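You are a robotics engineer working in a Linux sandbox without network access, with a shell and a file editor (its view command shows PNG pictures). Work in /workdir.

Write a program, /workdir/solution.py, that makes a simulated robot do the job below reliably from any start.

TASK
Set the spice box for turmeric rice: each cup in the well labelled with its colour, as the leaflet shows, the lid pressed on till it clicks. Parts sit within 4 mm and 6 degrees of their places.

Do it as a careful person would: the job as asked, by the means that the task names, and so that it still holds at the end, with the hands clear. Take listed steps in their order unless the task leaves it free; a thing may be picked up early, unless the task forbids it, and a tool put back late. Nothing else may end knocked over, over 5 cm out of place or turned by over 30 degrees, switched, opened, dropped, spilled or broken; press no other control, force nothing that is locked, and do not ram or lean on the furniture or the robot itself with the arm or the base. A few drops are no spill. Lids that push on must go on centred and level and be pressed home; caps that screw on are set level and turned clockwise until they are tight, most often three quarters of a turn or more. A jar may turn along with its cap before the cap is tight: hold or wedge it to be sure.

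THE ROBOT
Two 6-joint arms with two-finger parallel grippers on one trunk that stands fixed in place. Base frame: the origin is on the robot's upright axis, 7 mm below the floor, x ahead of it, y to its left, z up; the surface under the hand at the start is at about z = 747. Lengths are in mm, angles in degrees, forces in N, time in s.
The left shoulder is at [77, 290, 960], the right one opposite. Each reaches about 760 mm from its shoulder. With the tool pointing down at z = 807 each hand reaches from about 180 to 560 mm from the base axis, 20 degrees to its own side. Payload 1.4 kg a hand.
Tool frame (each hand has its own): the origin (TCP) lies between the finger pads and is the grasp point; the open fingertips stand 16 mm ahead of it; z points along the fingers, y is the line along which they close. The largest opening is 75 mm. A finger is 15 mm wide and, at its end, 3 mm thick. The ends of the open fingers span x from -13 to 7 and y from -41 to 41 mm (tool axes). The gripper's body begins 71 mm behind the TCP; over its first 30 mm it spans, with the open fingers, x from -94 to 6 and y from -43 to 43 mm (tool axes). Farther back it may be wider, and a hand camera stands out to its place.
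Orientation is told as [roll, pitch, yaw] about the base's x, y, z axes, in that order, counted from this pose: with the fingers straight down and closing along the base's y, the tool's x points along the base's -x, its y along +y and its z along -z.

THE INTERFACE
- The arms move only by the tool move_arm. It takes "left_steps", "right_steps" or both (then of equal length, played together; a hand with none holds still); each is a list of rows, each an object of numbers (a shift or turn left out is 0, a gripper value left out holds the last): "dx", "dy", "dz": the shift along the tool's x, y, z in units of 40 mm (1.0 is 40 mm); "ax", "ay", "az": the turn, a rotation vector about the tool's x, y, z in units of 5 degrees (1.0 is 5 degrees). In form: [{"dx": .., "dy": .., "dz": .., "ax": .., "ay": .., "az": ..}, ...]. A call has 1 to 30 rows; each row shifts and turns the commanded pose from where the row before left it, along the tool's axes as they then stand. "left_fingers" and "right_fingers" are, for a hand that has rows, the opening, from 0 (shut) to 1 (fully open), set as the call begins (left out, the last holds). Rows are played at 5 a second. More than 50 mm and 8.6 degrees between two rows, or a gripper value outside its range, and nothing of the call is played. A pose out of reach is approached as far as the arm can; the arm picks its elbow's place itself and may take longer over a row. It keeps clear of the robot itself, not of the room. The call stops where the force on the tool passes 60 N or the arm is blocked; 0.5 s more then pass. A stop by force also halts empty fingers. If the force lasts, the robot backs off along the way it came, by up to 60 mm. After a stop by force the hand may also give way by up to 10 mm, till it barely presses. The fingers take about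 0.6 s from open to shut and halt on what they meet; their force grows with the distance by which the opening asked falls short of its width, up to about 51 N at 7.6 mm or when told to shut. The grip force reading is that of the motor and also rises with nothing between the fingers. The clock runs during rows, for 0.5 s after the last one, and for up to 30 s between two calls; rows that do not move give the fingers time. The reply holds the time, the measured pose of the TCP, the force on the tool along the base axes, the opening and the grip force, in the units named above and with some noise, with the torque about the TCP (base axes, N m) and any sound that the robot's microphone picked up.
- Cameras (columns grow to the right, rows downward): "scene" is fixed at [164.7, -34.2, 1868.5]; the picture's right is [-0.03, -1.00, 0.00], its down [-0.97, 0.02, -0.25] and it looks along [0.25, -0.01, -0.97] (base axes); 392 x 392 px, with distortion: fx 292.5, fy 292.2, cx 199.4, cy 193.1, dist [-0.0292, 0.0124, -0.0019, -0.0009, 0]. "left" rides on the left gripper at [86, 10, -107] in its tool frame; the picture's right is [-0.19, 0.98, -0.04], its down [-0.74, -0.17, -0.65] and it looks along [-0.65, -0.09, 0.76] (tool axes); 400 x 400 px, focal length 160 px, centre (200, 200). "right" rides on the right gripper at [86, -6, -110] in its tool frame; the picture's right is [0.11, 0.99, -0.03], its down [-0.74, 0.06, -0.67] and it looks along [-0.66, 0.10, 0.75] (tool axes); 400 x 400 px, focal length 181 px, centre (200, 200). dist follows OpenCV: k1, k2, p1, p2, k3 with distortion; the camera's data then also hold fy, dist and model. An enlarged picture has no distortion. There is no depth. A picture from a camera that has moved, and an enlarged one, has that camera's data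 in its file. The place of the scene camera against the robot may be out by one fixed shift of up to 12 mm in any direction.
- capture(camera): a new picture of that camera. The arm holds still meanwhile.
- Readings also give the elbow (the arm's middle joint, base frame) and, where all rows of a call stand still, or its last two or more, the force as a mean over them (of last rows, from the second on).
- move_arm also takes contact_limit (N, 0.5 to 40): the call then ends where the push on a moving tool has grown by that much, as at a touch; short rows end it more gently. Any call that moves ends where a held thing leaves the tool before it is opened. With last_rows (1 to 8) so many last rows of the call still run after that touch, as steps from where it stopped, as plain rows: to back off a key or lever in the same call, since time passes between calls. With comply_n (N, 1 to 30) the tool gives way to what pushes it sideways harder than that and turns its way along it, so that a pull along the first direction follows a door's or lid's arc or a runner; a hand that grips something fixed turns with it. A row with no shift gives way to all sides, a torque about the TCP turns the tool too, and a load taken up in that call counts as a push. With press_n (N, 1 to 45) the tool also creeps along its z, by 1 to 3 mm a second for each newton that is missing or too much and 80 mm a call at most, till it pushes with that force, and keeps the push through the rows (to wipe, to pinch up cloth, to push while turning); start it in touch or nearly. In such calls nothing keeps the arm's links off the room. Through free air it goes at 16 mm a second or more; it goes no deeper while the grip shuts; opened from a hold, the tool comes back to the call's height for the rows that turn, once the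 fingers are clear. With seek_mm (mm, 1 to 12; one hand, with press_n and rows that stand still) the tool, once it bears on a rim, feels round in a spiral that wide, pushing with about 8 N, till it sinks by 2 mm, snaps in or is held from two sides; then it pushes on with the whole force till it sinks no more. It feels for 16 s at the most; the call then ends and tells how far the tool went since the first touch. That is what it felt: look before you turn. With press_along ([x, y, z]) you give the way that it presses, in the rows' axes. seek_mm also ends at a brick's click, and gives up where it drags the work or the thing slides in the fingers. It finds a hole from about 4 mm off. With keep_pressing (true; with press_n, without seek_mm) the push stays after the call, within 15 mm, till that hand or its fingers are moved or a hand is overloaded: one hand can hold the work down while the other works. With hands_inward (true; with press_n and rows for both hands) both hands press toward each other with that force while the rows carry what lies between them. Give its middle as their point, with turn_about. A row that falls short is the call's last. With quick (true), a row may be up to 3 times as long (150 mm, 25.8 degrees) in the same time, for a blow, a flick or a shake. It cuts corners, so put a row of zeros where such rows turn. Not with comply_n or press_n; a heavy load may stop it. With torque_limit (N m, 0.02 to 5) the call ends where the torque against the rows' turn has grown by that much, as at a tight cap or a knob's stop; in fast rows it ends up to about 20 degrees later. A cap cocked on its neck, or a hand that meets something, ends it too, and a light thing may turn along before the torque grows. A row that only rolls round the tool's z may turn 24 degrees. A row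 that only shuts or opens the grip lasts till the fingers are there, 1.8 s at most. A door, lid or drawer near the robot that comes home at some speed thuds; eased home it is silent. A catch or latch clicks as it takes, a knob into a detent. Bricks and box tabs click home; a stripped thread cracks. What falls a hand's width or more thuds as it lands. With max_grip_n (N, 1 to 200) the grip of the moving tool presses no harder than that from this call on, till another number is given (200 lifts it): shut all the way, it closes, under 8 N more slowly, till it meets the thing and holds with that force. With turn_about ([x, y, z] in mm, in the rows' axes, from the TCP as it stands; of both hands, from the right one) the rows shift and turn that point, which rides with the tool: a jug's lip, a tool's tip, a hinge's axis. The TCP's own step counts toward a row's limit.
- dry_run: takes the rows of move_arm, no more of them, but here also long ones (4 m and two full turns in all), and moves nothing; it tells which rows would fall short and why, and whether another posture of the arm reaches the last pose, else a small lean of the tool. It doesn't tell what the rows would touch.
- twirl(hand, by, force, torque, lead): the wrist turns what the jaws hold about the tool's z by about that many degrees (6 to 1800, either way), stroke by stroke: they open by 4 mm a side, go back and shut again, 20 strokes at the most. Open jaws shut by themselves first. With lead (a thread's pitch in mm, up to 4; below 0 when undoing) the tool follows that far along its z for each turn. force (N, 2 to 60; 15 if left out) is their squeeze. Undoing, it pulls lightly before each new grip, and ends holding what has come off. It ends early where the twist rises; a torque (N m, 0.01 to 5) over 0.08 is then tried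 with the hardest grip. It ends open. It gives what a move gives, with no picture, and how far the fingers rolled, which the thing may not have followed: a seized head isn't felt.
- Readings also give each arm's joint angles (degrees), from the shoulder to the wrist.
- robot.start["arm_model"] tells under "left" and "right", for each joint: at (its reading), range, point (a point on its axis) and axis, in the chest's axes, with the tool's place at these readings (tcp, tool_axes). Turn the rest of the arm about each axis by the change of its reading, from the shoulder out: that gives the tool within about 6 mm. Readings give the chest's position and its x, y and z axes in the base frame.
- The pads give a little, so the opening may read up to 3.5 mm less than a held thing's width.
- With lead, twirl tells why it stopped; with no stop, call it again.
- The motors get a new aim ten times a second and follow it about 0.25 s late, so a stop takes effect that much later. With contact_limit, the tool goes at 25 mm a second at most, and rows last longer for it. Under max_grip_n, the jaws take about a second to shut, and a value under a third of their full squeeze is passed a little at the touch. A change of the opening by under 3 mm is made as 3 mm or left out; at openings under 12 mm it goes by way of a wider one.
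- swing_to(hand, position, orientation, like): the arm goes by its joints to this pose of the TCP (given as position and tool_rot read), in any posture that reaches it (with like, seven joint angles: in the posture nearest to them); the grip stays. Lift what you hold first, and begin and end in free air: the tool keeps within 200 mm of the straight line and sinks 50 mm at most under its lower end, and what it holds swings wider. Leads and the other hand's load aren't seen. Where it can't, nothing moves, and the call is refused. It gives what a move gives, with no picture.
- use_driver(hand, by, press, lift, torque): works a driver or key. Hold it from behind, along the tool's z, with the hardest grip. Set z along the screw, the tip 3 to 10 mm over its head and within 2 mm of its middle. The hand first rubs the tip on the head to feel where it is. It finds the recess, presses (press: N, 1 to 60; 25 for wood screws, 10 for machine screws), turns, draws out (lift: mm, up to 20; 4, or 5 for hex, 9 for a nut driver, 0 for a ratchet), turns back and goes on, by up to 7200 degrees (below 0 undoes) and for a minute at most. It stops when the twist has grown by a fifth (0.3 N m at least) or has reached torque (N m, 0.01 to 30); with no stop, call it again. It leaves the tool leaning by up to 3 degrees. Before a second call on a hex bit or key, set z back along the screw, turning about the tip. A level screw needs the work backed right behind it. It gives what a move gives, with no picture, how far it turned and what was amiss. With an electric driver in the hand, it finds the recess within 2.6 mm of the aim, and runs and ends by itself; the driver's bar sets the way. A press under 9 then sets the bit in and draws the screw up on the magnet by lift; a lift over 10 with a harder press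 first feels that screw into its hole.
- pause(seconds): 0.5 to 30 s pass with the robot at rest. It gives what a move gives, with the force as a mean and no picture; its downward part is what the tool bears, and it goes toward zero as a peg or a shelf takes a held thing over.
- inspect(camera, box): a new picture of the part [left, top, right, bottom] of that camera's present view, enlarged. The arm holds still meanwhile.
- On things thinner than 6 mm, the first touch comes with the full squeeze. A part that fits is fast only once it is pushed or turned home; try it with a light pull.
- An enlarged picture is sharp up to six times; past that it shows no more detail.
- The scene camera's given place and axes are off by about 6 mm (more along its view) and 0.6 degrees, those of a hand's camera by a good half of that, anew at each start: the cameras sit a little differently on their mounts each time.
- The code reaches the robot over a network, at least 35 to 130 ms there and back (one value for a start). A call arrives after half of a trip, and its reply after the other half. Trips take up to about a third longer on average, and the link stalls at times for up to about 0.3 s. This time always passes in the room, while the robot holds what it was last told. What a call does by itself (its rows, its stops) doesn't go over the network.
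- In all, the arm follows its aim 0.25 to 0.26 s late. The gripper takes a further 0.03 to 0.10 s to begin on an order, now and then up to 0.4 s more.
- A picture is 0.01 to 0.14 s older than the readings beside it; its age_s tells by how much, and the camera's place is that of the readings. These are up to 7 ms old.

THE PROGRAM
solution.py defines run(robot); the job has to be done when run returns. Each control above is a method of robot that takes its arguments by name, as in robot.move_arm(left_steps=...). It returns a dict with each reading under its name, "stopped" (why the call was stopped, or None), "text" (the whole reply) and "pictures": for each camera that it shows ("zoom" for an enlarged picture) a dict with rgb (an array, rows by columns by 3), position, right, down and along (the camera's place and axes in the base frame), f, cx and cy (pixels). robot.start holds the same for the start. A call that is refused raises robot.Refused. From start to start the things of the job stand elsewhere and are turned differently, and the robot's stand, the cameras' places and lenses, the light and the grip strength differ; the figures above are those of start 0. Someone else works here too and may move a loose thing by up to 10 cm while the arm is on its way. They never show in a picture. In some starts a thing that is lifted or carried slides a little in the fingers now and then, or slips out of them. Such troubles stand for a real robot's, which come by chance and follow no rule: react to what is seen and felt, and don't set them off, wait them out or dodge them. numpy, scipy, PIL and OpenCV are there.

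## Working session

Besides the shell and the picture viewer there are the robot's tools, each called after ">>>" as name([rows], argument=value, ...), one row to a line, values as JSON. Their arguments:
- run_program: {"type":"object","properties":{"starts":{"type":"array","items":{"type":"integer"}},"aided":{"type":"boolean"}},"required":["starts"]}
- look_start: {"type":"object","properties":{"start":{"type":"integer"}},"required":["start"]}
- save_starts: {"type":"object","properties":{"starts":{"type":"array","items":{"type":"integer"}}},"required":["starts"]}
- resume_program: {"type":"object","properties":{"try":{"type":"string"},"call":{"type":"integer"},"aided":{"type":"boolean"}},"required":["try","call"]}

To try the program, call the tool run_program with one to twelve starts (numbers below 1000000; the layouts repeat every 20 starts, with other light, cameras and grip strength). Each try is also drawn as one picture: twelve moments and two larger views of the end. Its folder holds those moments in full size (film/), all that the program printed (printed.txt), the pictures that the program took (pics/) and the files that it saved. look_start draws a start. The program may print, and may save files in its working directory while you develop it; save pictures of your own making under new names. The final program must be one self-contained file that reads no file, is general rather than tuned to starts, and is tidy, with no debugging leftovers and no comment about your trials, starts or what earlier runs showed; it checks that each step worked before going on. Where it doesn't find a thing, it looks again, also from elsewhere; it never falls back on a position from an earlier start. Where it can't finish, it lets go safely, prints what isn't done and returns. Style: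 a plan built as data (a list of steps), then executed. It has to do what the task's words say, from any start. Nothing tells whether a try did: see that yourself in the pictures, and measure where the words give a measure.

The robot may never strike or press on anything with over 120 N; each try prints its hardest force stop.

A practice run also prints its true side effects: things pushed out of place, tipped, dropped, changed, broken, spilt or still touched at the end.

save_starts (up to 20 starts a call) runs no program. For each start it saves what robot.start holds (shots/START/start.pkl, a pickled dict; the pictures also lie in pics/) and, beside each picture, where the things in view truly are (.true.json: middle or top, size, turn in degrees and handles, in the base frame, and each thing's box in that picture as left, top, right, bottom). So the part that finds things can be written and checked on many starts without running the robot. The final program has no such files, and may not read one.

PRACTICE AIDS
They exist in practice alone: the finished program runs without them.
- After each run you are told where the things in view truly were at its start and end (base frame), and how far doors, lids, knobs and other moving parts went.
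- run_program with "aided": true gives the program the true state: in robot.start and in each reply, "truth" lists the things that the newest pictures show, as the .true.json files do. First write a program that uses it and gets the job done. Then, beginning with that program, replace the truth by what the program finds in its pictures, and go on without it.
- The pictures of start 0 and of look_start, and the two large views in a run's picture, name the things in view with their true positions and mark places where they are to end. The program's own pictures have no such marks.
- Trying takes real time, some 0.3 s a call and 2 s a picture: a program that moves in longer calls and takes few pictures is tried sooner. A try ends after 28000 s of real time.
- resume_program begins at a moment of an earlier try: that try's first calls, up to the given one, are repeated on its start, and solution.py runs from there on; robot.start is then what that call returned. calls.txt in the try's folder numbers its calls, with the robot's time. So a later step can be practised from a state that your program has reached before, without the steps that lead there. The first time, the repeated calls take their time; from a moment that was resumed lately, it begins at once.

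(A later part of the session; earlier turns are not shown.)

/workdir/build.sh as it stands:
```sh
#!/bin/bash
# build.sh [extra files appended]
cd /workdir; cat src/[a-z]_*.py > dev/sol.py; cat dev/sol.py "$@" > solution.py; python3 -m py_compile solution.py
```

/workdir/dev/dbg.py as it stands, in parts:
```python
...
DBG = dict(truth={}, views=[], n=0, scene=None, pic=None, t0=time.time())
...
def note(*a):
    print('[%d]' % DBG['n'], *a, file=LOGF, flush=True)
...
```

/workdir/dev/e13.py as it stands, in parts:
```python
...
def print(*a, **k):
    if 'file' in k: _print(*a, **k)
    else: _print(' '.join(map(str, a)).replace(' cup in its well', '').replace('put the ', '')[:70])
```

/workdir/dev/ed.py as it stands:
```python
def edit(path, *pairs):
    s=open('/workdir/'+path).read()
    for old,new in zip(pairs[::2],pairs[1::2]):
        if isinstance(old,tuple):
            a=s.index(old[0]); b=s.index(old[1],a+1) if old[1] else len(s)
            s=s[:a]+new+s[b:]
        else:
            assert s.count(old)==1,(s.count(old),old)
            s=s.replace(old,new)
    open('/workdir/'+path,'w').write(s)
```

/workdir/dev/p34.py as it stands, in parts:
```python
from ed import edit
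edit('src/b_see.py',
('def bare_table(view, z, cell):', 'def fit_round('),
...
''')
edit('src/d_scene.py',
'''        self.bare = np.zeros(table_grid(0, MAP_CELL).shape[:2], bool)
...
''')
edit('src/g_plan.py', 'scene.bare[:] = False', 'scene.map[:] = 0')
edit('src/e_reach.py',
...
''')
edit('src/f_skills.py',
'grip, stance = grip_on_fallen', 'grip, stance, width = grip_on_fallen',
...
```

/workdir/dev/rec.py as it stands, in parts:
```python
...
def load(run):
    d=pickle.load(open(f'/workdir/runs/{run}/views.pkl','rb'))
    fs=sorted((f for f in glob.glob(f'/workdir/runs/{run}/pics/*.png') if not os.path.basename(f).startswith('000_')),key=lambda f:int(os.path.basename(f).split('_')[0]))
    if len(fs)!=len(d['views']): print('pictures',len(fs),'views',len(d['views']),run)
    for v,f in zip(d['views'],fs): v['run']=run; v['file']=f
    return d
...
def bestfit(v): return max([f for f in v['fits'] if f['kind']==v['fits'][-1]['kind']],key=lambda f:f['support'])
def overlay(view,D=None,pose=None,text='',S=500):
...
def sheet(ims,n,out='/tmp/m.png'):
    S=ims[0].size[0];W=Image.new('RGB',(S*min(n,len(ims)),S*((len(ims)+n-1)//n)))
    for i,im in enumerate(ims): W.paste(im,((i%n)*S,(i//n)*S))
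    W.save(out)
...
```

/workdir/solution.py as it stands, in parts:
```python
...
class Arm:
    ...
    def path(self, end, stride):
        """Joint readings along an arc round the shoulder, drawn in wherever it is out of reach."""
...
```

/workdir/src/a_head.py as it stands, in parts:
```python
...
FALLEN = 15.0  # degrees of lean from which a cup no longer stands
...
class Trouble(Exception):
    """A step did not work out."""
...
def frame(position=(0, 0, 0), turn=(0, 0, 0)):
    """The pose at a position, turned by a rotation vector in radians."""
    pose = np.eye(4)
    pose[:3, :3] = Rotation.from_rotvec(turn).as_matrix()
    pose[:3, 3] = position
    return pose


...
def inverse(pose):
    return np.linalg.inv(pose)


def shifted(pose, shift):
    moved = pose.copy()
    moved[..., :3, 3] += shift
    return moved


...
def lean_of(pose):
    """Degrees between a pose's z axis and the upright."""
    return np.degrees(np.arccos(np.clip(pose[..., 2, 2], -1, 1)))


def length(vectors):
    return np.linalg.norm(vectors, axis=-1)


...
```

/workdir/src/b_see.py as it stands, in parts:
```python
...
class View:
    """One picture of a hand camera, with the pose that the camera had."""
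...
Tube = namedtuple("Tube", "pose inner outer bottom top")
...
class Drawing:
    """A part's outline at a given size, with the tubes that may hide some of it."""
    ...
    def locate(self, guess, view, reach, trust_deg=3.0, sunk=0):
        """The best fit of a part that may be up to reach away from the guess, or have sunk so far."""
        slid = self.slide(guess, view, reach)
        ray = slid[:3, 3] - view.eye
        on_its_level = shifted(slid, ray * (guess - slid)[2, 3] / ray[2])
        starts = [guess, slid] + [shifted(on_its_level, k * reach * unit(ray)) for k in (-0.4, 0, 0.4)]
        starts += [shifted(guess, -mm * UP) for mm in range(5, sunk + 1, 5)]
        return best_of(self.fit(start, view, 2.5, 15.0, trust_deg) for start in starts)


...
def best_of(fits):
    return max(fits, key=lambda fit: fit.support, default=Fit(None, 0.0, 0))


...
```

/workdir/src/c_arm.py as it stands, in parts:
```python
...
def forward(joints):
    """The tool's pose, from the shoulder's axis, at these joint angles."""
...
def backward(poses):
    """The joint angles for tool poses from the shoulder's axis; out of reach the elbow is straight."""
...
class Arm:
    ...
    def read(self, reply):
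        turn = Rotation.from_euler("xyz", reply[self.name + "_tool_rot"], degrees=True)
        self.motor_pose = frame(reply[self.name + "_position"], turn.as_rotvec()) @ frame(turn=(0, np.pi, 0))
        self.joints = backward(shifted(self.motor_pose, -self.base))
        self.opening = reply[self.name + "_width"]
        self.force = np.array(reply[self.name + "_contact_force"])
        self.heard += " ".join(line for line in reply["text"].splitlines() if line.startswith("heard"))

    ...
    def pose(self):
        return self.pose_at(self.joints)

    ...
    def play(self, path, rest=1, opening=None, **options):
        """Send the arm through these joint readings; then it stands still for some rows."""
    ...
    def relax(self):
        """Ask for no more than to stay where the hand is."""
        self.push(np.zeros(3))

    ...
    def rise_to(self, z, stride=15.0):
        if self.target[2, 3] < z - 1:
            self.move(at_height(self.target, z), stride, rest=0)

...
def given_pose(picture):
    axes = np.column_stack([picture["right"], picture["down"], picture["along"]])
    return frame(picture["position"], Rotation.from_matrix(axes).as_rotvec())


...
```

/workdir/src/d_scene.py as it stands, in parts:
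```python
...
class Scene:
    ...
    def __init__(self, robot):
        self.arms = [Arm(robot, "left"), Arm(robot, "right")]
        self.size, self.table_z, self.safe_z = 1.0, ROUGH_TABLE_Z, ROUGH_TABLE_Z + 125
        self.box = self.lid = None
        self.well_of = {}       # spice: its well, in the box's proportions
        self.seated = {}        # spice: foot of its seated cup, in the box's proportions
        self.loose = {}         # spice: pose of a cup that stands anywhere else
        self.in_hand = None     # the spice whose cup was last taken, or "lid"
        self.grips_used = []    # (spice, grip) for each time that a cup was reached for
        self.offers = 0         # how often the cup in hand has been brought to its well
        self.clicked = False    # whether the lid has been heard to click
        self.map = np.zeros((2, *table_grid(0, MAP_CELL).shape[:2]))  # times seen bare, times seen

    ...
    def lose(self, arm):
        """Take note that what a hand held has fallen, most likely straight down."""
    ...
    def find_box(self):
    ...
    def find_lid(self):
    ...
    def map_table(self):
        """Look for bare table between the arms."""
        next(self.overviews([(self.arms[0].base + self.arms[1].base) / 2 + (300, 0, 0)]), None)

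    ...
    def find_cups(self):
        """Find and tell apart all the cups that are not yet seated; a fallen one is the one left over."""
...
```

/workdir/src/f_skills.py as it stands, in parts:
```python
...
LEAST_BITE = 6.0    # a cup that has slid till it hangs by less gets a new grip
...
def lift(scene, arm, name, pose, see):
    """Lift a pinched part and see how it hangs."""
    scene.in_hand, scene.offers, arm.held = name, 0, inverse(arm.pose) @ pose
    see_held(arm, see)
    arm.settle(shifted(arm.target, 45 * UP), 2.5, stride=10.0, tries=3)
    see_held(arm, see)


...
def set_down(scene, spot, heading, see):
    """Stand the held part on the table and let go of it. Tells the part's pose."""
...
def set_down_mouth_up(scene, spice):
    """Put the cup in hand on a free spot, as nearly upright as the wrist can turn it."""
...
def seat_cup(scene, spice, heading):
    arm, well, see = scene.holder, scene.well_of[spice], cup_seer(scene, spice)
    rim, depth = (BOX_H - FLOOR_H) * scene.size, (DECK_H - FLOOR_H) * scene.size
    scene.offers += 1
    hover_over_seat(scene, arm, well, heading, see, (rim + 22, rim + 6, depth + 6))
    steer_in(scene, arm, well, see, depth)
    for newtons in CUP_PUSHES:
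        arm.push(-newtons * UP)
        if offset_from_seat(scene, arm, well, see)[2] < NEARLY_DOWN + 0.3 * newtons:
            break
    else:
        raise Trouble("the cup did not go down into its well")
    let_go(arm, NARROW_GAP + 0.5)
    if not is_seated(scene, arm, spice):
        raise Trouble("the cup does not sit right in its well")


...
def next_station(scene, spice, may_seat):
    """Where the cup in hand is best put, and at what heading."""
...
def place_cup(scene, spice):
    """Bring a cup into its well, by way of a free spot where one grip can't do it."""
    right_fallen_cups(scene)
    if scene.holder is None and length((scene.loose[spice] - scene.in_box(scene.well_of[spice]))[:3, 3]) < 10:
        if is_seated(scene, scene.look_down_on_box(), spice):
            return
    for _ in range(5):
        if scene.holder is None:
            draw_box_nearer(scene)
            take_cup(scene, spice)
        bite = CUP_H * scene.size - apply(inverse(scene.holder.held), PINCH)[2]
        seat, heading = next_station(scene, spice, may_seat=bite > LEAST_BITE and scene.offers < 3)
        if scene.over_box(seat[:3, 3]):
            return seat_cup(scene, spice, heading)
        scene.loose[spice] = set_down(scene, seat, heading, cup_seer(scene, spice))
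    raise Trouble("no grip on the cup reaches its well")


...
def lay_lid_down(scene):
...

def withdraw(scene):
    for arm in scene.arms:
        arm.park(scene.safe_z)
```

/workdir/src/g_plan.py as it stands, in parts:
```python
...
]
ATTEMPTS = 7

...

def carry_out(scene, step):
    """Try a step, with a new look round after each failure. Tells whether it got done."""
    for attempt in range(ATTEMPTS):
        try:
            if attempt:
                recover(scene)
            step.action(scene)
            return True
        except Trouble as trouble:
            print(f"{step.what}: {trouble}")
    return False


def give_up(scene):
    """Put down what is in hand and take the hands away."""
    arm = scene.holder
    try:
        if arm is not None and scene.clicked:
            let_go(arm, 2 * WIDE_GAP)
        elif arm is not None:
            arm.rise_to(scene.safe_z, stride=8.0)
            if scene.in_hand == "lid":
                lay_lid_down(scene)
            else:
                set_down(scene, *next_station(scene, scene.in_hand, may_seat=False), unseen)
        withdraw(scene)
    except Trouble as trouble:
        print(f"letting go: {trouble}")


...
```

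```bash
cd /workdir && cp solution.py dev/sol_029.py; sed -n 100,160p runs/029_start218/calls.txt | cut -c1-70 | paste - - | head -40; ls runs/029_start218/pics | grep png | tail -50 | tr '\n' ' '
python3 - <<'E'
import glob,os
from PIL import Image,ImageDraw
import numpy as np
fs=sorted(glob.glob('/workdir/runs/029_start218/pics/*.png'))[-48:-18]
W=Image.new('RGB',(6*250,5*250))
for i,f in enumerate(fs):
    a=np.array(Image.open(f).convert('RGB')).astype(float);a*=min(3,210/np.percentile(a,98))
    im=Image.fromarray(a.clip(0,255).astype('uint8')).resize((250,250));ImageDraw.Draw(im).text((3,3),os.path.basename(f),fill=(255,255,0));W.paste(im,(i%6*250,i//6*250))
W.save('/tmp/m218.png')
E
```

```text
100 132.5 s inspect	101 133.2 s capture
102 134.3 s move_arm	103 134.4 s inspect
104 135.0 s capture	105 136.2 s move_arm
106 136.2 s inspect	107 136.9 s capture
108 138.2 s move_arm	109 138.3 s inspect
110 139.0 s capture	111 140.3 s move_arm
112 141.5 s move_arm	113 143.5 s move_arm
114 144.9 s move_arm	115 145.0 s inspect
116 146.0 s inspect	117 152.1 s move_arm
118 155.3 s move_arm	119 156.5 s move_arm
120 156.6 s inspect	121 158.7 s move_arm
122 158.8 s inspect	123 160.1 s move_arm
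124 161.1 s move_arm	125 161.2 s inspect
126 163.2 s move_arm	127 164.2 s move_arm
128 164.2 s inspect	129 166.2 s move_arm
130 166.3 s inspect	131 168.6 s move_arm
132 168.7 s inspect	133 171.1 s move_arm
134 172.5 s move_arm	135 175.5 s move_arm
136 175.6 s capture	137 175.8 s inspect
138 179.6 s move_arm	139 179.7 s capture
140 182.4 s move_arm	141 183.8 s move_arm
142 183.9 s inspect	143 186.2 s move_arm
144 187.6 s move_arm	145 190.0 s move_arm
146 190.1 s capture	147 190.3 s inspect
148 194.1 s move_arm	149 194.2 s capture
150 197.0 s move_arm	151 198.4 s move_arm
152 198.5 s inspect	153 200.7 s move_arm
154 202.1 s move_arm	155 204.5 s move_arm
156 204.6 s capture	157 204.9 s inspect
158 209.0 s move_arm	159 209.1 s capture
160 211.8 s move_arm	
102_zoom.png 103_zoom.png 106_zoom.png 107_zoom.png 109_zoom.png 110_zoom.png 112_zoom.png 113_zoom.png 115_zoom.png 116_zoom.png 119_zoom.png 120_left.png 122_zoom.png 123_left.png 125_zoom.png 126_left.png 129_zoom.png 130_left.png 135_zoom.png 136_zoom.png 142_zoom.png 144_zoom.png 147_zoom.png 151_zoom.png 153_zoom.png 155_zoom.png 160_right.png 161_zoom.png 163_right.png 166_zoom.png 171_right.png 172_zoom.png 174_right.png 178_zoom.png 182_right.png 183_zoom.png 186_right.png 189_zoom.png 193_right.png 194_zoom.png 197_right.png 200_zoom.png 204_right.png 205_zoom.png 208_right.png 211_zoom.png 215_right.png 216_zoom.png 219_right.png 222_zoom.png 
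```

View /tmp/m218.png

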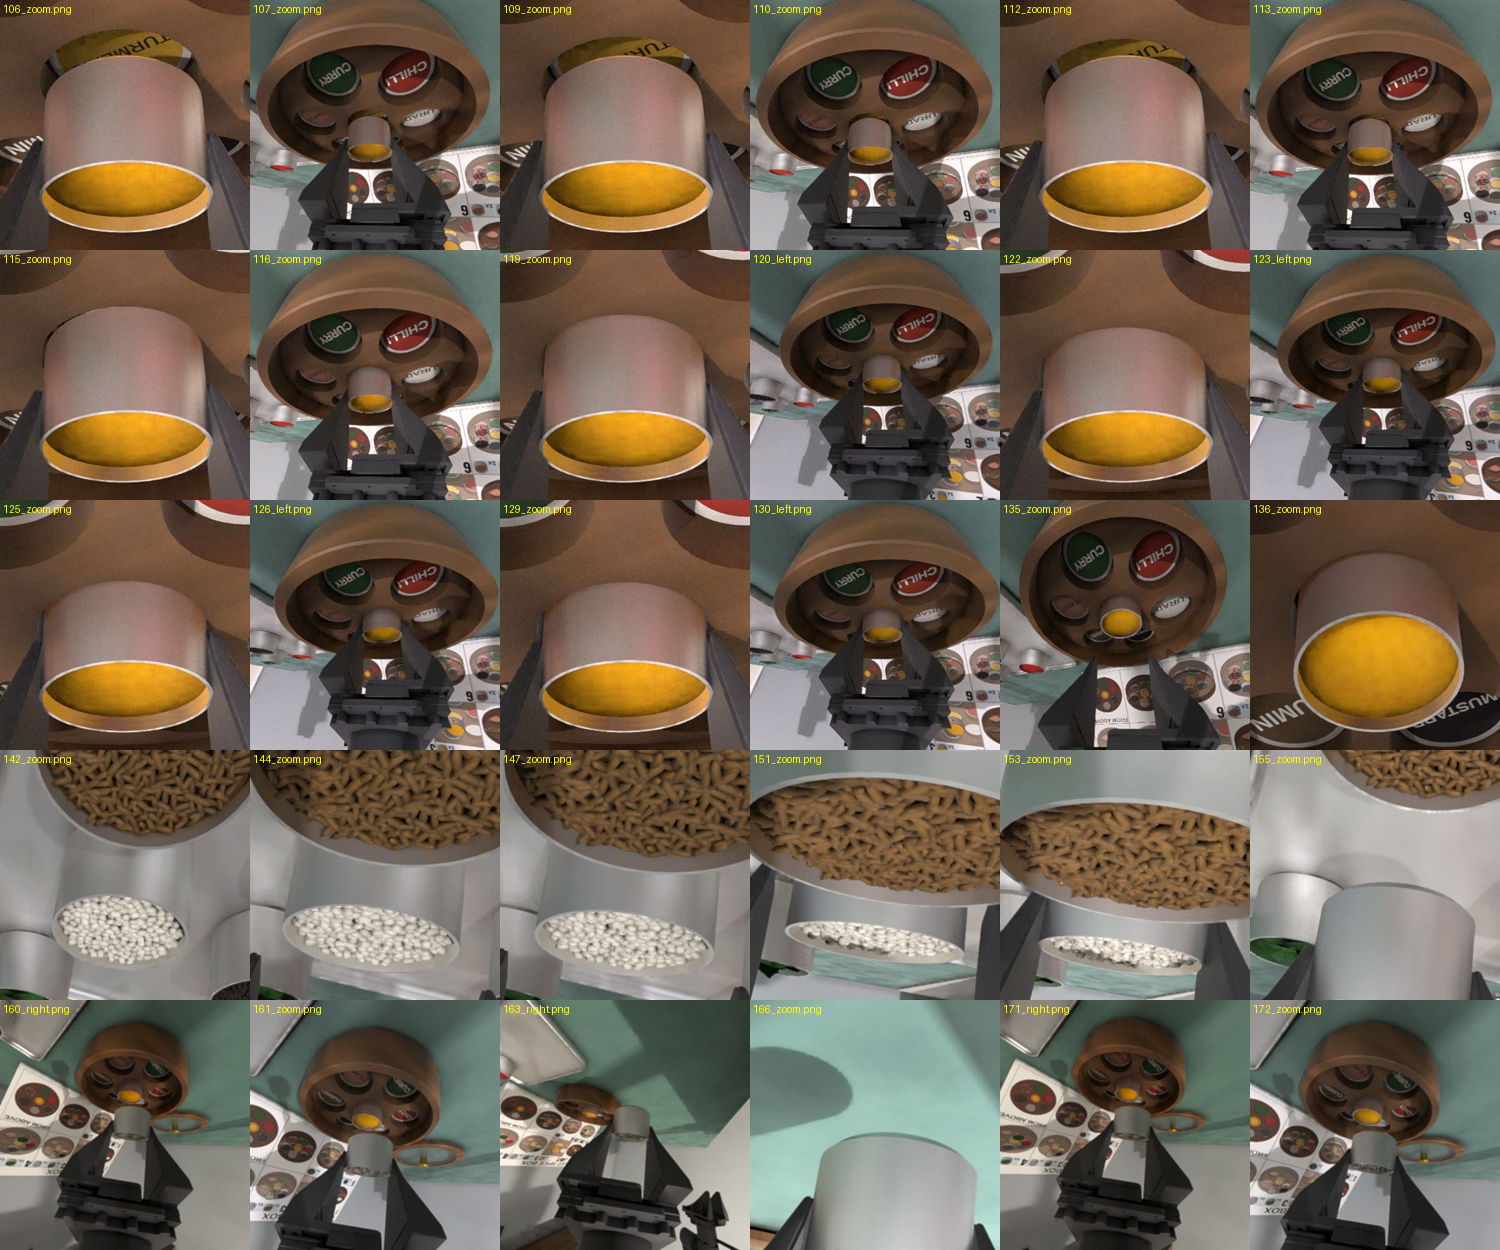

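```bash
cd /workdir && ./build.sh dev/dbg.py; cat dev/L
```

```text
#!/bin/bash
awk -v a=$2 -v b=$3 '{n=substr($1,2)+0} n>=a&&n<=b' /workdir/runs/$1/log.txt | grep -v -E "${4:-NOTHING}" | sed 's/   */ /g' | cut -c1-${5:-130}
```

>>> run_program(starts=[218], aided=true)

```text
start 218: the program ran to its end; ended at 921 s after 813 calls; force stops 0; side effects: none; picture: runs/030_start218/film.png
truly, at the start (base frame, mm): spice box middle [562.0, 14.0, 761.0], turned -95.0 degrees; turmeric cup middle [431.0, -145.0, 757.0], turned -91.0 degrees; mustard seed cup middle [500.0, -231.0, 757.0], turned 6.0 degrees; urad dal cup middle [464.0, -301.0, 757.0], turned -45.0 degrees; chilli powder cup middle [572.0, -209.0, 757.0], turned 21.0 degrees; curry leaf cup middle [548.0, -346.0, 757.0], turned -158.0 degrees; peanut cup middle [413.0, -225.0, 757.0], turned -55.0 degrees; cumin cup middle [396.0, -303.0, 757.0], turned -126.0 degrees; spice box lid middle [634.0, 289.0, 757.0], turned 168.0 degrees; spice cup tray middle [492.0, -238.0, 742.0], turned -109.0 degrees; napkin middle [410.0, -499.0, 758.0], its own corners [[415.0, -481.0, 736.0], [374.0, -592.0, 744.0], [405.0, -617.0, 736.0], [513.0, -405.0, 736.0]], 30% lying open
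truly, at the end (base frame, mm): spice box middle [580.0, 73.0, 761.0], turned -97.0 degrees; turmeric cup middle [580.0, 73.0, 765.0], turned -67.0 degrees; mustard seed cup middle [644.0, 65.0, 765.0], turned 72.0 degrees; urad dal cup middle [619.0, 126.0, 765.0], turned 78.0 degrees; chilli powder cup middle [556.0, 134.0, 765.0], turned 57.0 degrees; curry leaf cup middle [517.0, 81.0, 765.0], turned -61.0 degrees; peanut cup middle [540.0, 21.0, 765.0], turned -12.0 degrees; cumin cup middle [607.0, 13.0, 765.0], turned -55.0 degrees; spice box lid middle [580.0, 73.0, 803.0], turned 147.0 degrees; napkin middle [410.0, -499.0, 758.0], its own corners [[415.0, -481.0, 736.0], [374.0, -592.0, 744.0], [405.0, -617.0, 736.0], [513.0, -405.0, 736.0]], 30% lying open; spice cup tray middle [492.0, -238.0, 742.0], turned -109.0 degrees
put the turmeric cup in its well: the box is not where it was
The spice box is set and its lid has clicked.
```

```bash
cd /workdir; grep -B5 -A4 "TRUTH spice box \[" runs/030_start218/log.txt | sed 's/   */ /g' | cut -c1-140; echo; grep -A16 ">> place_cup" runs/030_start218/log.txt | sed -n 36,54p | sed 's/   */ /g' | cut -c1-140; cat runs/029_start218/pics/153_zoom.json | tr -d ' \n' | cut -c1-600
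```

```text
[51] cup_at (15, array([ 810. , -152.5 , 738.94]), False)
[51] best_assignment (array([2, 5, 6, 4, 3, 1, 0]), 'lead 0.49', array([0.06, 0.02, 0.07, 0.11, 0.15, 0.06, 0.05]))
[51] find_cups turm [-8. -3. -1.] urad [-8. -5. -1.] must [-9. -5. -1.] curr [-8. -4. -1.] chil [-8. -4. -1.] cumi [-8. -3. -1.] pean [-8. -
[51] >> place_cup .
[51] >> pinch . (left, 17.00, 0.47) -0.89 [ 422.6 -148.3 738.9] . [ 0. 0. 18.43] 49.15 61.15 25
[55] TRUTH spice box [632.0, 54.0, 761.0] tilt 0 yaw -95.0
[55] see_cup cup sup 0.90/186 at [ 424.6 -149.6 742.6] lean 0.4
[57] settle left err [ 0.35 0.32 -1.08] rot [0.23 0.15 0.1 ]
[58] see_cup cup sup 0.91/186 at [ 424.6 -150.2 743.1] lean 0.5
[59] settle left err [-0.43 -0.4 2.35] rot [-0.08 -0.1 0. ]
--
[99] >> slide_box . left [-41.16 18.19 -0. ] .
[108] push ((array([0., 0., 0.]),), array([-0.9, 0.2, -0.8]), array([ 2.03, 0.25, -0.81]), array([-0.08, -0.28, -0.24]))
[108] >> let_go left 7.00
[109] push ((array([0., 0., 0.]),), array([ 0.6, 0.1, -0.4]), array([ 0.19, -0.01, -0.19]), array([-0.03, 0.03, 0.03]))
[112] let_go done None
[113] TRUTH spice box [581.0, 73.0, 761.0] tilt 0 yaw -97.0
[113] see_box box sup 0.95/676 at [574.3 70. 734.8] lean 0.3
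[113] slide_box done None
[113] >> pinch . (left, 17.00, 0.42) -1.03 [287.9 -76. 736.8] . [ 0. 0. 18.43] 49.15 61.15 25
[116] see_cup cup sup 0.99/186 at [287.6 -76.5 737.4] lean 0.4

--
[172] >> place_cup .
[172] >> pinch . (right, 17.00, 0.21) -0.02 [ 455.6 -306.2 738.9] . [ 0. 0. 18.43] 49.15 61.15 25
[176] see_cup cup sup 0.63/186 at [ 453.8 -305.9 738. ] lean 1.5
[177] settle right err [ 0.66 -0.07 1.04] rot [ 0.15 -0.13 -0.07]
[178] see_cup cup sup 0.77/181 at [ 453.9 -305.3 738.4] lean 0.4
[179] settle right err [ 0.71 -0.3 2.1 ] rot [ 0.15 -0.13 -0.07]
[180] see_cup cup sup 0.68/175 at [ 453.8 -305.1 738.6] lean 0.4
[181] shut (48.1, 'size', np.float64(49.1))
[181] pinch done [ 453.8 -305.1 738.6]
[182] see_cup cup sup 0.62/174 at [ 453.7 -305.2 739.2] lean 0.4
[182] see_held top in tool [-1.78 0.12 -2.66] lean 0.4
[184] settle right err [ 1.08 -0.12 1.45] rot [ 0.05 -0.23 -0.09]
[185] TRUTH urad dal cup [464.0, -301.0, 804.0] tilt 0 yaw -45.0
[185] see_cup cup sup 0.60/185 at [ 455.2 -305.1 785.8] lean 0.4
[185] see_held top in tool [-1.8 0.13 -2.72] lean 0.4
[185] >> set_down . [290. -75. 735.9] 0.77 .
[189] TRUTH urad dal cup [298.0, -74.0, 781.0] tilt 1 yaw 0.0
--
{"position":[322.0,-311.9,805.1],"right":[-0.0422,0.9863,-0.1596],"down":[0.2496,0.1651,0.9542],"along":[0.9675,0.0004,-0.2531],"f":763.7,"cx":160.0,"cy":244.4,"age_s":0.094}
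```

```bash
cd /workdir/dev && cat > t25.py <<'E'
from rec import *
import json
d=load('030_start218');v=[v for v in d['views'] if v['n']==182][0];p=[p for p in d['plays'] if p['n']<=182][-1]
j=backward(shifted(v['tool'],-p['base']))-p['offsets'];mount=inverse(shifted(forward(j),p['base']))@given_pose(v['pic']);M=inverse(v['tool'])@v['camera']
f=bestfit(v);size=f['size'];cover=[Tube(*t) for t in f['cover']][:5]
def view(n,opening):
    pic=json.load(open(f'../runs/029_start218/pics/{n}_zoom.json'));pic['rgb']=np.array(Image.open(f'../runs/029_start218/pics/{n}_zoom.png').convert('RGB'))
    tool=shifted(forward(backward(shifted(given_pose(pic)@inverse(mount),-p['base']))+p['offsets']),p['base'])
    return View(pic,tool@M,tool,opening)
if __name__=='__main__':
    D=Drawing(cup_outline,size,cover);pose=frame([455.6,-306.2,738.9]);ims=[]
    for n,reach,sunk,op in ((142,16,0,61),(144,5,0,61),(147,5,0,61),(151,5,0,61),(153,7,15,48),(155,7,15,48)):
        V=view(n,op)
        if n==155: pose=V.tool@held
        fit=D.locate(pose,V,reach,6.,sunk);pose=fit.pose;held=inverse(V.tool)@pose
        print(n,round(fit.support,2),fit.count,pose[:3,3],lean_of(pose).round(1),'tilt',(180-lean_of(V.tool)).round(),'eye',V.eye)
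        ims.append(overlay(V,D,pose,str(n),400))
    sheet(ims,3)
E
python3 t25.py
```

```text
142 0.7 168 [ 453.58 -306.12  740.34] 0.6 tilt 39.0 eye [ 320.04 -309.85  859.31]
144 0.66 157 [ 452.65 -307.27  740.11] 1.0 tilt 39.0 eye [ 316.89 -310.98  829.33]
147 0.62 157 [ 453.01 -307.01  740.1 ] 0.9 tilt 39.0 eye [ 315.15 -313.    828.69]
151 0.77 151 [ 452.43 -306.73  739.73] 0.8 tilt 39.0 eye [ 314.14 -312.99  803.23]
153 0.73 151 [ 455.47 -306.63  739.45] 0.5 tilt 39.0 eye [ 314.26 -312.31  803.23]
155 0.57 63 [ 455.45 -306.48  784.23] 4.2 tilt 39.0 eye [ 315.21 -312.23  847.07]
```

View /tmp/m.png

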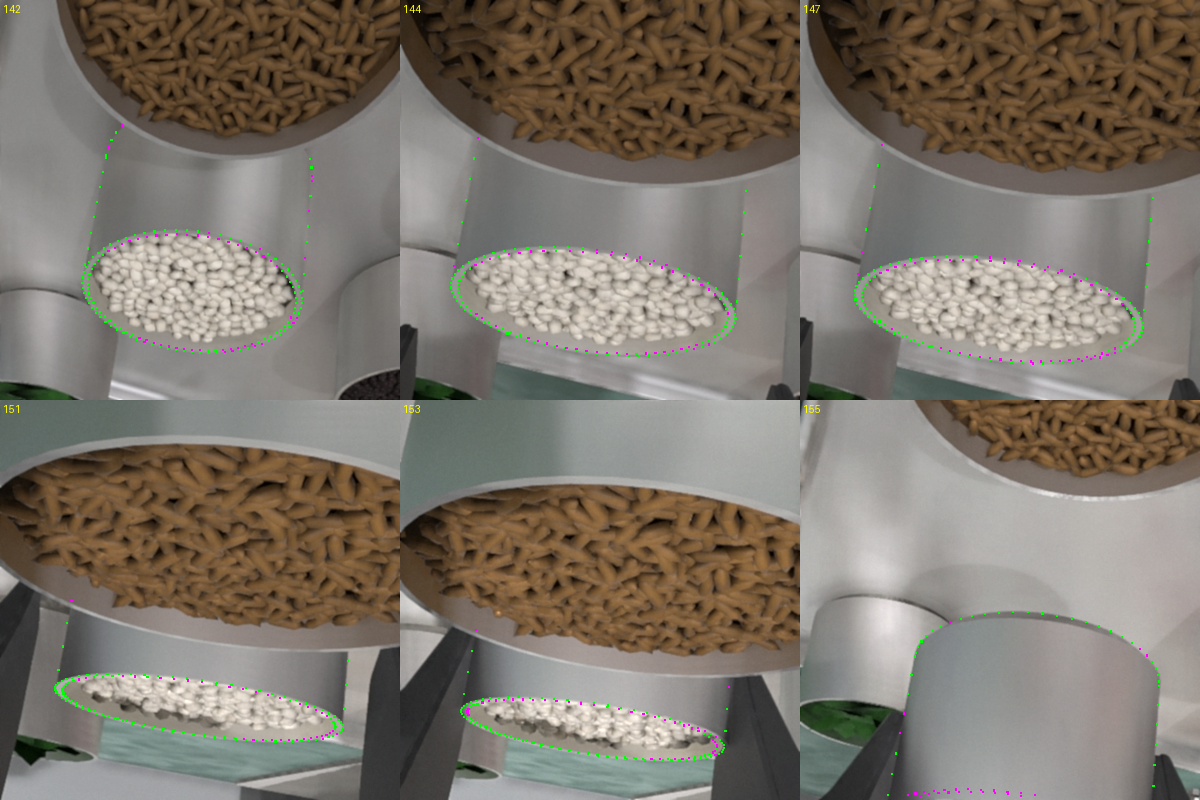

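```bash
cd /workdir/dev && cat > t26.py <<'E'
from t25 import *
rng=np.random.default_rng(0);V=view(153,48);bad=[];good=[]
for k in range(25):
    cv=[t._replace(pose=shifted(t.pose,rng.normal(0,1.5,3))) for t in cover]
    g=frame([452.4,-306.7,739.7]+rng.normal(0,.5,3));fit=Drawing(cup_outline,size,cv).locate(g,V,7,6.,15)
    (bad if length(fit.pose[:3,3]-[455.5,-306.6,739.5])>4 else good).append((round(fit.support,2),*fit[2:],(fit.pose-g)[:3,3].round().tolist()))
print(len(good),'bad',bad)
if len(sys.argv)>1:
    import re
    C=np.array([(float(m[0]),int(m[1])) for f in glob.glob('../runs/02[2478]*/log.txt') for m in re.findall(r'  see_cup cup sup ([0-9.]+)/(\d+)',open(f).read())])
    print(len(C),'count',np.percentile(C[:,1],[0,.1,.5,1,5,50]),'sup',np.percentile(C[:,0],[0,.1,.5,1,5,50]));print(C[C[:,1]<105].tolist()[:40])
E
python3 t26.py 1
```

```text
11 bad [(np.float64(0.87), 78, [-19.0, -0.0, -11.0]), (np.float64(1.0), 49, [2.0, -4.0, -18.0]), (np.float64(0.84), 79, [-20.0, -1.0, -11.0]), (np.float64(0.77), 101, [-23.0, -1.0, -11.0]), (np.float64(0.7), 107, [-21.0, -1.0, -10.0]), (np.float64(0.75), 102, [-24.0, -0.0, -10.0]), (np.float64(0.87), 30, [-6.0, -6.0, -17.0]), (np.float64(0.83), 87, [-23.0, -0.0, -10.0]), (np.float64(0.89), 27, [-6.0, -7.0, -17.0]), (np.float64(0.91), 70, [-24.0, -1.0, -10.0]), (np.float64(0.87), 81, [-17.0, -0.0, -12.0]), (np.float64(0.82), 80, [-18.0, -1.0, -12.0]), (np.float64(0.96), 57, [-2.0, -3.0, -17.0]), (np.float64(0.88), 72, [-5.0, -3.0, -15.0])]
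4215 count [ 69.    74.    87.   110.14 153.   185.  ] sup [0.42 0.5  0.59 0.6  0.7  0.94]
[[0.94, 88.0], [0.92, 87.0], [0.85, 87.0], [0.81, 69.0], [0.84, 69.0], [0.8, 69.0], [0.65, 88.0], [0.64, 88.0], [0.95, 88.0], [0.97, 88.0], [0.98, 88.0], [0.94, 88.0], [0.96, 88.0], [0.92, 88.0], [0.92, 88.0], [0.86, 99.0], [0.91, 85.0], [0.88, 87.0], [0.86, 83.0], [0.88, 82.0], [0.85, 82.0], [0.93, 80.0], [0.91, 80.0], [0.87, 80.0], [0.9, 80.0], [0.84, 81.0], [0.87, 80.0], [0.87, 80.0], [0.86, 81.0], [0.85, 74.0], [0.81, 74.0], [0.87, 74.0], [0.82, 74.0], [0.84, 74.0], [0.85, 88.0], [0.96, 88.0], [0.92, 88.0], [0.93, 88.0], [0.95, 88.0]]
```

```bash
cd /workdir/dev && cat > t27.py <<'E'
from rec import *
import collections
N=collections.Counter();out=[]
for run in sorted(glob.glob('../runs/02[2678]*')+glob.glob('../runs/030*')):
    if not os.path.exists(run+'/views.pkl'): continue
    for v in pickle.load(open(run+'/views.pkl','rb'))['views']:
        who=v['who'][-1]
        if who not in('see_cup','see_box','see_lid','cup_under','cup_at','read_labels') or len(v['fits'])<2: continue
        a=max(v['fits'],key=lambda f:f['support']);b=max(v['fits'],key=lambda f:f['support']*f['count'])
        if a['support']<(.42 if who=='see_cup' else .56 if who=='see_box' else .6 if who=='see_lid' else .68): continue
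        N[who]+=1;d=length((a['pose']-b['pose'])[:3,3]);g=v['fits'][0]['guess']
        if d>1.0 or a['support']-b['support']>.04: out.append((run[8:],v['n'],who,v['who'][-3],'old %.2f/%d off %.1f'%(a['support'],a['count'],length((a['pose']-g)[:3,3])),'new %.2f/%d off %.1f'%(b['support'],b['count'],length((b['pose']-g)[:3,3]))))
print(N,len(out))
for o in out[:45]: print(*o)
E
python3 t27.py
```

```text
Counter({'see_cup': 4194, 'see_box': 1006, 'cup_under': 512, 'see_lid': 494, 'cup_at': 139, 'read_labels': 27}) 2
026_start116 210 see_cup see_held old 0.95/160 off 0.5 new 0.87/185 off 0.7
027_start6 635 see_cup pinch old 0.46/109 off 5.5 new 0.42/126 off 15.7
```

```bash
cd /workdir/dev && python3 - <<'E'
from ed import edit
edit('src/b_see.py',
'''        """The best fit of a part that may be up to reach away from the guess, or have sunk so far."""
''','''        """The fit with the most edge found, for a part up to reach away from the guess or sunk so far."""
''',
"        return best_of(self.fit(start, view, 2.5, 15.0, trust_deg) for start in starts)\n",
"        fits = [self.fit(start, view, 2.5, 15.0, trust_deg) for start in starts]\n        return max(fits, key=lambda fit: fit.support * fit.count)\n")
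edit('src/d_scene.py',
"        self.offers = 0         # how often the cup in hand has been brought to its well\n",
"        self.mishaps = 0        # how often something has gone wrong since it was taken\n",
'''        self.grips_used = []    # (spice, grip) for each time that a cup was reached for
        self.mishaps = 0        # how often something has gone wrong since it was taken
''','''        self.mishaps = 0        # how often something has gone wrong since it was taken
        self.grips_used = []    # (spice, grip) for each time that a cup was reached for
''')
edit('src/f_skills.py',
"scene.in_hand, scene.offers, arm.held","scene.in_hand, scene.mishaps, arm.held",
"    scene.offers += 1\n","",
"may_seat=bite > LEAST_BITE and scene.offers < 3","may_seat=bite > LEAST_BITE",
"def withdraw(scene):",
'''# -- freeing the hands

def put_aside(scene):
    """Put what is in hand on free table, by feel."""
    name = scene.in_hand
    if name == "lid":
        lay_lid_down(scene)
    elif lean_of(scene.loose[name]) > FALLEN:
        set_down_mouth_up(scene, name)
    else:
        scene.loose[name] = set_down(scene, *next_station(scene, name, may_seat=False), unseen)


def withdraw(scene):''')
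edit('src/g_plan.py',
('ATTEMPTS = 7','def carry_out'),
'''ATTEMPTS = 8            # at each step
MISHAPS_PER_GRIP = 3    # after so many the part in hand is put down and taken anew


def look_again(scene):
    """Look for all that had been found, except what a hand holds or can't see past its load."""
    scene.map[:] = 0
    if scene.holder is None and scene.lid is not None:
        scene.find_lid()
    if scene.box is not None:
        scene.find_box()
    if scene.loose:
        scene.map_table()
        if scene.holder is None:
            scene.find_cups()


def recover(scene):
    """Feel whether the load is still held, lift the hands clear and look round."""
    arm = scene.holder
    if arm is not None:
        arm.play([], rest=5)
        if arm.opening < 15:
            scene.lose(arm)
        elif scene.clicked:
            return
    for arm in scene.arms:
        if arm.strain.any():
            arm.relax()
        arm.rise_to(scene.safe_z, stride=8.0)
    scene.mishaps += 1
    if scene.holder is not None and scene.mishaps >= MISHAPS_PER_GRIP:
        scene.map_table()
        put_aside(scene)
    look_again(scene)


''',
('            if scene.in_hand == "lid":\n                lay_lid_down','        withdraw(scene)\n    except'),
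"            put_aside(scene)\n")
E
cd ..; ./build.sh; cd dev; python3 t26.py
cat > e14.py <<'E'

_lift = lift
BAD = dict(done=set())
def lift(scene, arm, name, pose, see):
    _lift(scene, arm, name, pose, see)
    if name in ('urad dal', 'cumin', 'lid') and name not in BAD['done']:
        BAD['done'].add(name); BAD['blind'] = name
        if name == 'urad dal': arm.held = inverse(arm.pose) @ shifted(arm.pose @ arm.held, (-5, 0, -18))
        note('SPOILT', name)
    else: BAD['blind'] = None
_seeheld = see_held
def see_held(arm, see):
    if BAD.get('blind') and DBG['scene'].in_hand == BAD['blind']:
        if see is unseen: BAD['blind'] = None
        else: raise Trouble('test blind')
    _seeheld(arm, see)
_print = print
def print(*a, **k):
    if 'file' in k: _print(*a, **k)
    else: _print(' '.join(map(str, a)).replace(' cup in its well', '').replace('put the ', '')[:70])
E
cd ..; ./build.sh dev/dbg.py dev/e14.py
```

```text
25 bad []
```

>>> run_program(starts=[218,8,104], aided=true)

```text
start 218: the program ran to its end; ended at 1003 s after 923 calls; force stops 0; side effects: none; picture: runs/031_start218/film.png
truly, at the start (base frame, mm): spice box middle [562.0, 14.0, 761.0], turned -95.0 degrees; turmeric cup middle [431.0, -145.0, 757.0], turned -91.0 degrees; mustard seed cup middle [500.0, -231.0, 757.0], turned 6.0 degrees; urad dal cup middle [464.0, -301.0, 757.0], turned -45.0 degrees; chilli powder cup middle [572.0, -209.0, 757.0], turned 21.0 degrees; curry leaf cup middle [548.0, -346.0, 757.0], turned -158.0 degrees; peanut cup middle [413.0, -225.0, 757.0], turned -55.0 degrees; cumin cup middle [396.0, -303.0, 757.0], turned -126.0 degrees; spice box lid middle [634.0, 289.0, 757.0], turned 168.0 degrees; spice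 cup tray middle [492.0, -238.0, 742.0], turned -109.0 degrees; napkin middle [410.0, -499.0, 758.0], its own corners [[415.0, -481.0, 736.0], [374.0, -592.0, 744.0], [405.0, -617.0, 736.0], [513.0, -405.0, 736.0]], 30% lying open
truly, at the end (base frame, mm): spice box middle [562.0, 14.0, 761.0], turned -95.0 degrees; turmeric cup middle [563.0, 13.0, 765.0], turned -71.0 degrees; mustard seed cup middle [628.0, 8.0, 765.0], turned 21.0 degrees; urad dal cup middle [598.0, 66.0, 765.0], turned 69.0 degrees; chilli powder cup middle [534.0, 73.0, 765.0], turned 52.0 degrees; curry leaf cup middle [497.0, 19.0, 765.0], turned -156.0 degrees; peanut cup middle [525.0, -39.0, 765.0], turned -23.0 degrees; cumin cup middle [589.0, -45.0, 765.0], turned -86.0 degrees; spice box lid middle [562.0, 14.0, 803.0], turned 145.0 degrees; napkin middle [410.0, -499.0, 758.0], its own corners [[415.0, -481.0, 736.0], [374.0, -592.0, 744.0], [405.0, -617.0, 736.0], [513.0, -405.0, 736.0]], 30% lying open; spice cup tray middle [492.0, -238.0, 742.0], turned -109.0 degrees
urad dal: test blind
urad dal: test blind
urad dal: test blind
urad dal: the part did not go into its seat
cumin: test blind
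cumin: test blind
cumin: test blind
press the lid on till it clicks: test blind
press the lid on till it clicks: test blind
press the lid on till it clicks: test blind
The spice box is set and its lid has clicked.

start 8: the program ran to its end; ended at 1245 s after 1061 calls; force stops 0; side effects: none; picture: runs/031_start8/film.png
truly, at the start (base frame, mm): spice box middle [625.0, 33.0, 766.0], turned -119.0 degrees; turmeric cup middle [467.0, -231.0, 763.0], turned -133.0 degrees; mustard seed cup middle [419.0, -293.0, 763.0], turned 154.0 degrees; urad dal cup middle [661.0, -235.0, 763.0], turned -2.0 degrees; chilli powder cup middle [571.0, -347.0, 763.0], turned 2.0 degrees; curry leaf cup middle [502.0, -335.0, 763.0], turned 152.0 degrees; peanut cup middle [516.0, -166.0, 763.0], turned -30.0 degrees; cumin cup middle [551.0, -243.0, 763.0], turned -45.0 degrees; spice box lid middle [598.0, 344.0, 763.0], turned 39.0 degrees; napkin middle [456.0, -531.0, 763.0], its own corners [[462.0, -513.0, 741.0], [421.0, -625.0, 749.0], [453.0, -650.0, 741.0], [559.0, -437.0, 741.0]], 30% lying open; spice cup tray middle [550.0, -260.0, 747.0], turned -117.0 degrees
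truly, at the end (base frame, mm): spice box middle [564.0, 55.0, 766.0], turned -122.0 degrees; turmeric cup middle [563.0, 55.0, 770.0], turned -76.0 degrees; mustard seed cup middle [620.0, 20.0, 770.0], turned -107.0 degrees; urad dal cup middle [622.0, 86.0, 770.0], turned 79.0 degrees; chilli powder cup middle [566.0, 119.0, 770.0], turned 26.0 degrees; curry leaf cup middle [510.0, 89.0, 770.0], turned -122.0 degrees; peanut cup middle [507.0, 24.0, 770.0], turned -15.0 degrees; cumin cup middle [562.0, -9.0, 770.0], turned -9.0 degrees; spice box lid middle [564.0, 55.0, 808.0], turned 7.0 degrees; napkin middle [456.0, -531.0, 763.0], its own corners [[462.0, -513.0, 741.0], [421.0, -625.0, 749.0], [453.0, -650.0, 741.0], [559.0, -437.0, 741.0]], 30% lying open; spice cup tray middle [550.0, -260.0, 747.0], turned -117.0 degrees
turmeric: the left arm was stopped: stopped in row 2 (left hand): the 
urad dal: test blind
urad dal: test blind
urad dal: test blind
curry leaf: the right arm was stopped: stopped in row 8 (right hand): 
cumin: test blind
cumin: test blind
cumin: test blind
cumin: the right arm was stopped: stopped in row 5 (right hand): the h
cumin: test blind
cumin: test blind
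cumin: test blind
press the lid on till it clicks: test blind
press the lid on till it clicks: test blind
press the lid on till it clicks: test blind
press the lid on till it clicks: the left arm was stopped: stopped in 
The spice box is set and its lid has clicked.

start 104: the program ran to its end; ended at 970 s after 833 calls; force stops 0; side effects: none; picture: runs/031_start104/film.png
truly, at the start (base frame, mm): spice box middle [416.0, 198.0, 768.0], turned 143.0 degrees; turmeric cup middle [552.0, -116.0, 764.0], turned -22.0 degrees; mustard seed cup middle [474.0, -2.0, 764.0], turned 53.0 degrees; urad dal cup middle [640.0, -185.0, 764.0], turned -136.0 degrees; chilli powder cup middle [614.0, 17.0, 764.0], turned 8.0 degrees; curry leaf cup middle [488.0, -168.0, 764.0], turned -126.0 degrees; peanut cup middle [490.0, -93.0, 764.0], turned -89.0 degrees; cumin cup middle [553.0, -183.0, 764.0], turned -5.0 degrees; spice box lid middle [382.0, 533.0, 765.0], turned -54.0 degrees; napkin middle [631.0, -369.0, 766.0], its own corners [[628.0, -351.0, 744.0], [644.0, -469.0, 752.0], [683.0, -476.0, 744.0], [678.0, -238.0, 744.0]], 30% lying open
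truly, at the end (base frame, mm): spice box middle [416.0, 198.0, 768.0], turned 143.0 degrees; turmeric cup middle [415.0, 198.0, 772.0], turned 33.0 degrees; mustard seed cup middle [377.0, 147.0, 772.0], turned 67.0 degrees; urad dal cup middle [440.0, 141.0, 772.0], turned -114.0 degrees; chilli powder cup middle [479.0, 191.0, 772.0], turned -4.0 degrees; curry leaf cup middle [452.0, 248.0, 772.0], turned 2.0 degrees; peanut cup middle [390.0, 255.0, 772.0], turned -115.0 degrees; cumin cup middle [354.0, 205.0, 772.0], turned 57.0 degrees; spice box lid middle [416.0, 198.0, 808.0], turned -108.0 degrees; napkin middle [631.0, -369.0, 766.0], its own corners [[628.0, -351.0, 744.0], [644.0, -469.0, 752.0], [683.0, -476.0, 744.0], [678.0, -238.0, 744.0]], 30% lying open
turmeric: the cup is not where it was
urad dal: test blind
urad dal: test blind
urad dal: test blind
cumin: test blind
cumin: test blind
cumin: test blind
press the lid on till it clicks: test blind
press the lid on till it clicks: test blind
press the lid on till it clicks: test blind
The spice box is set and its lid has clicked.
```

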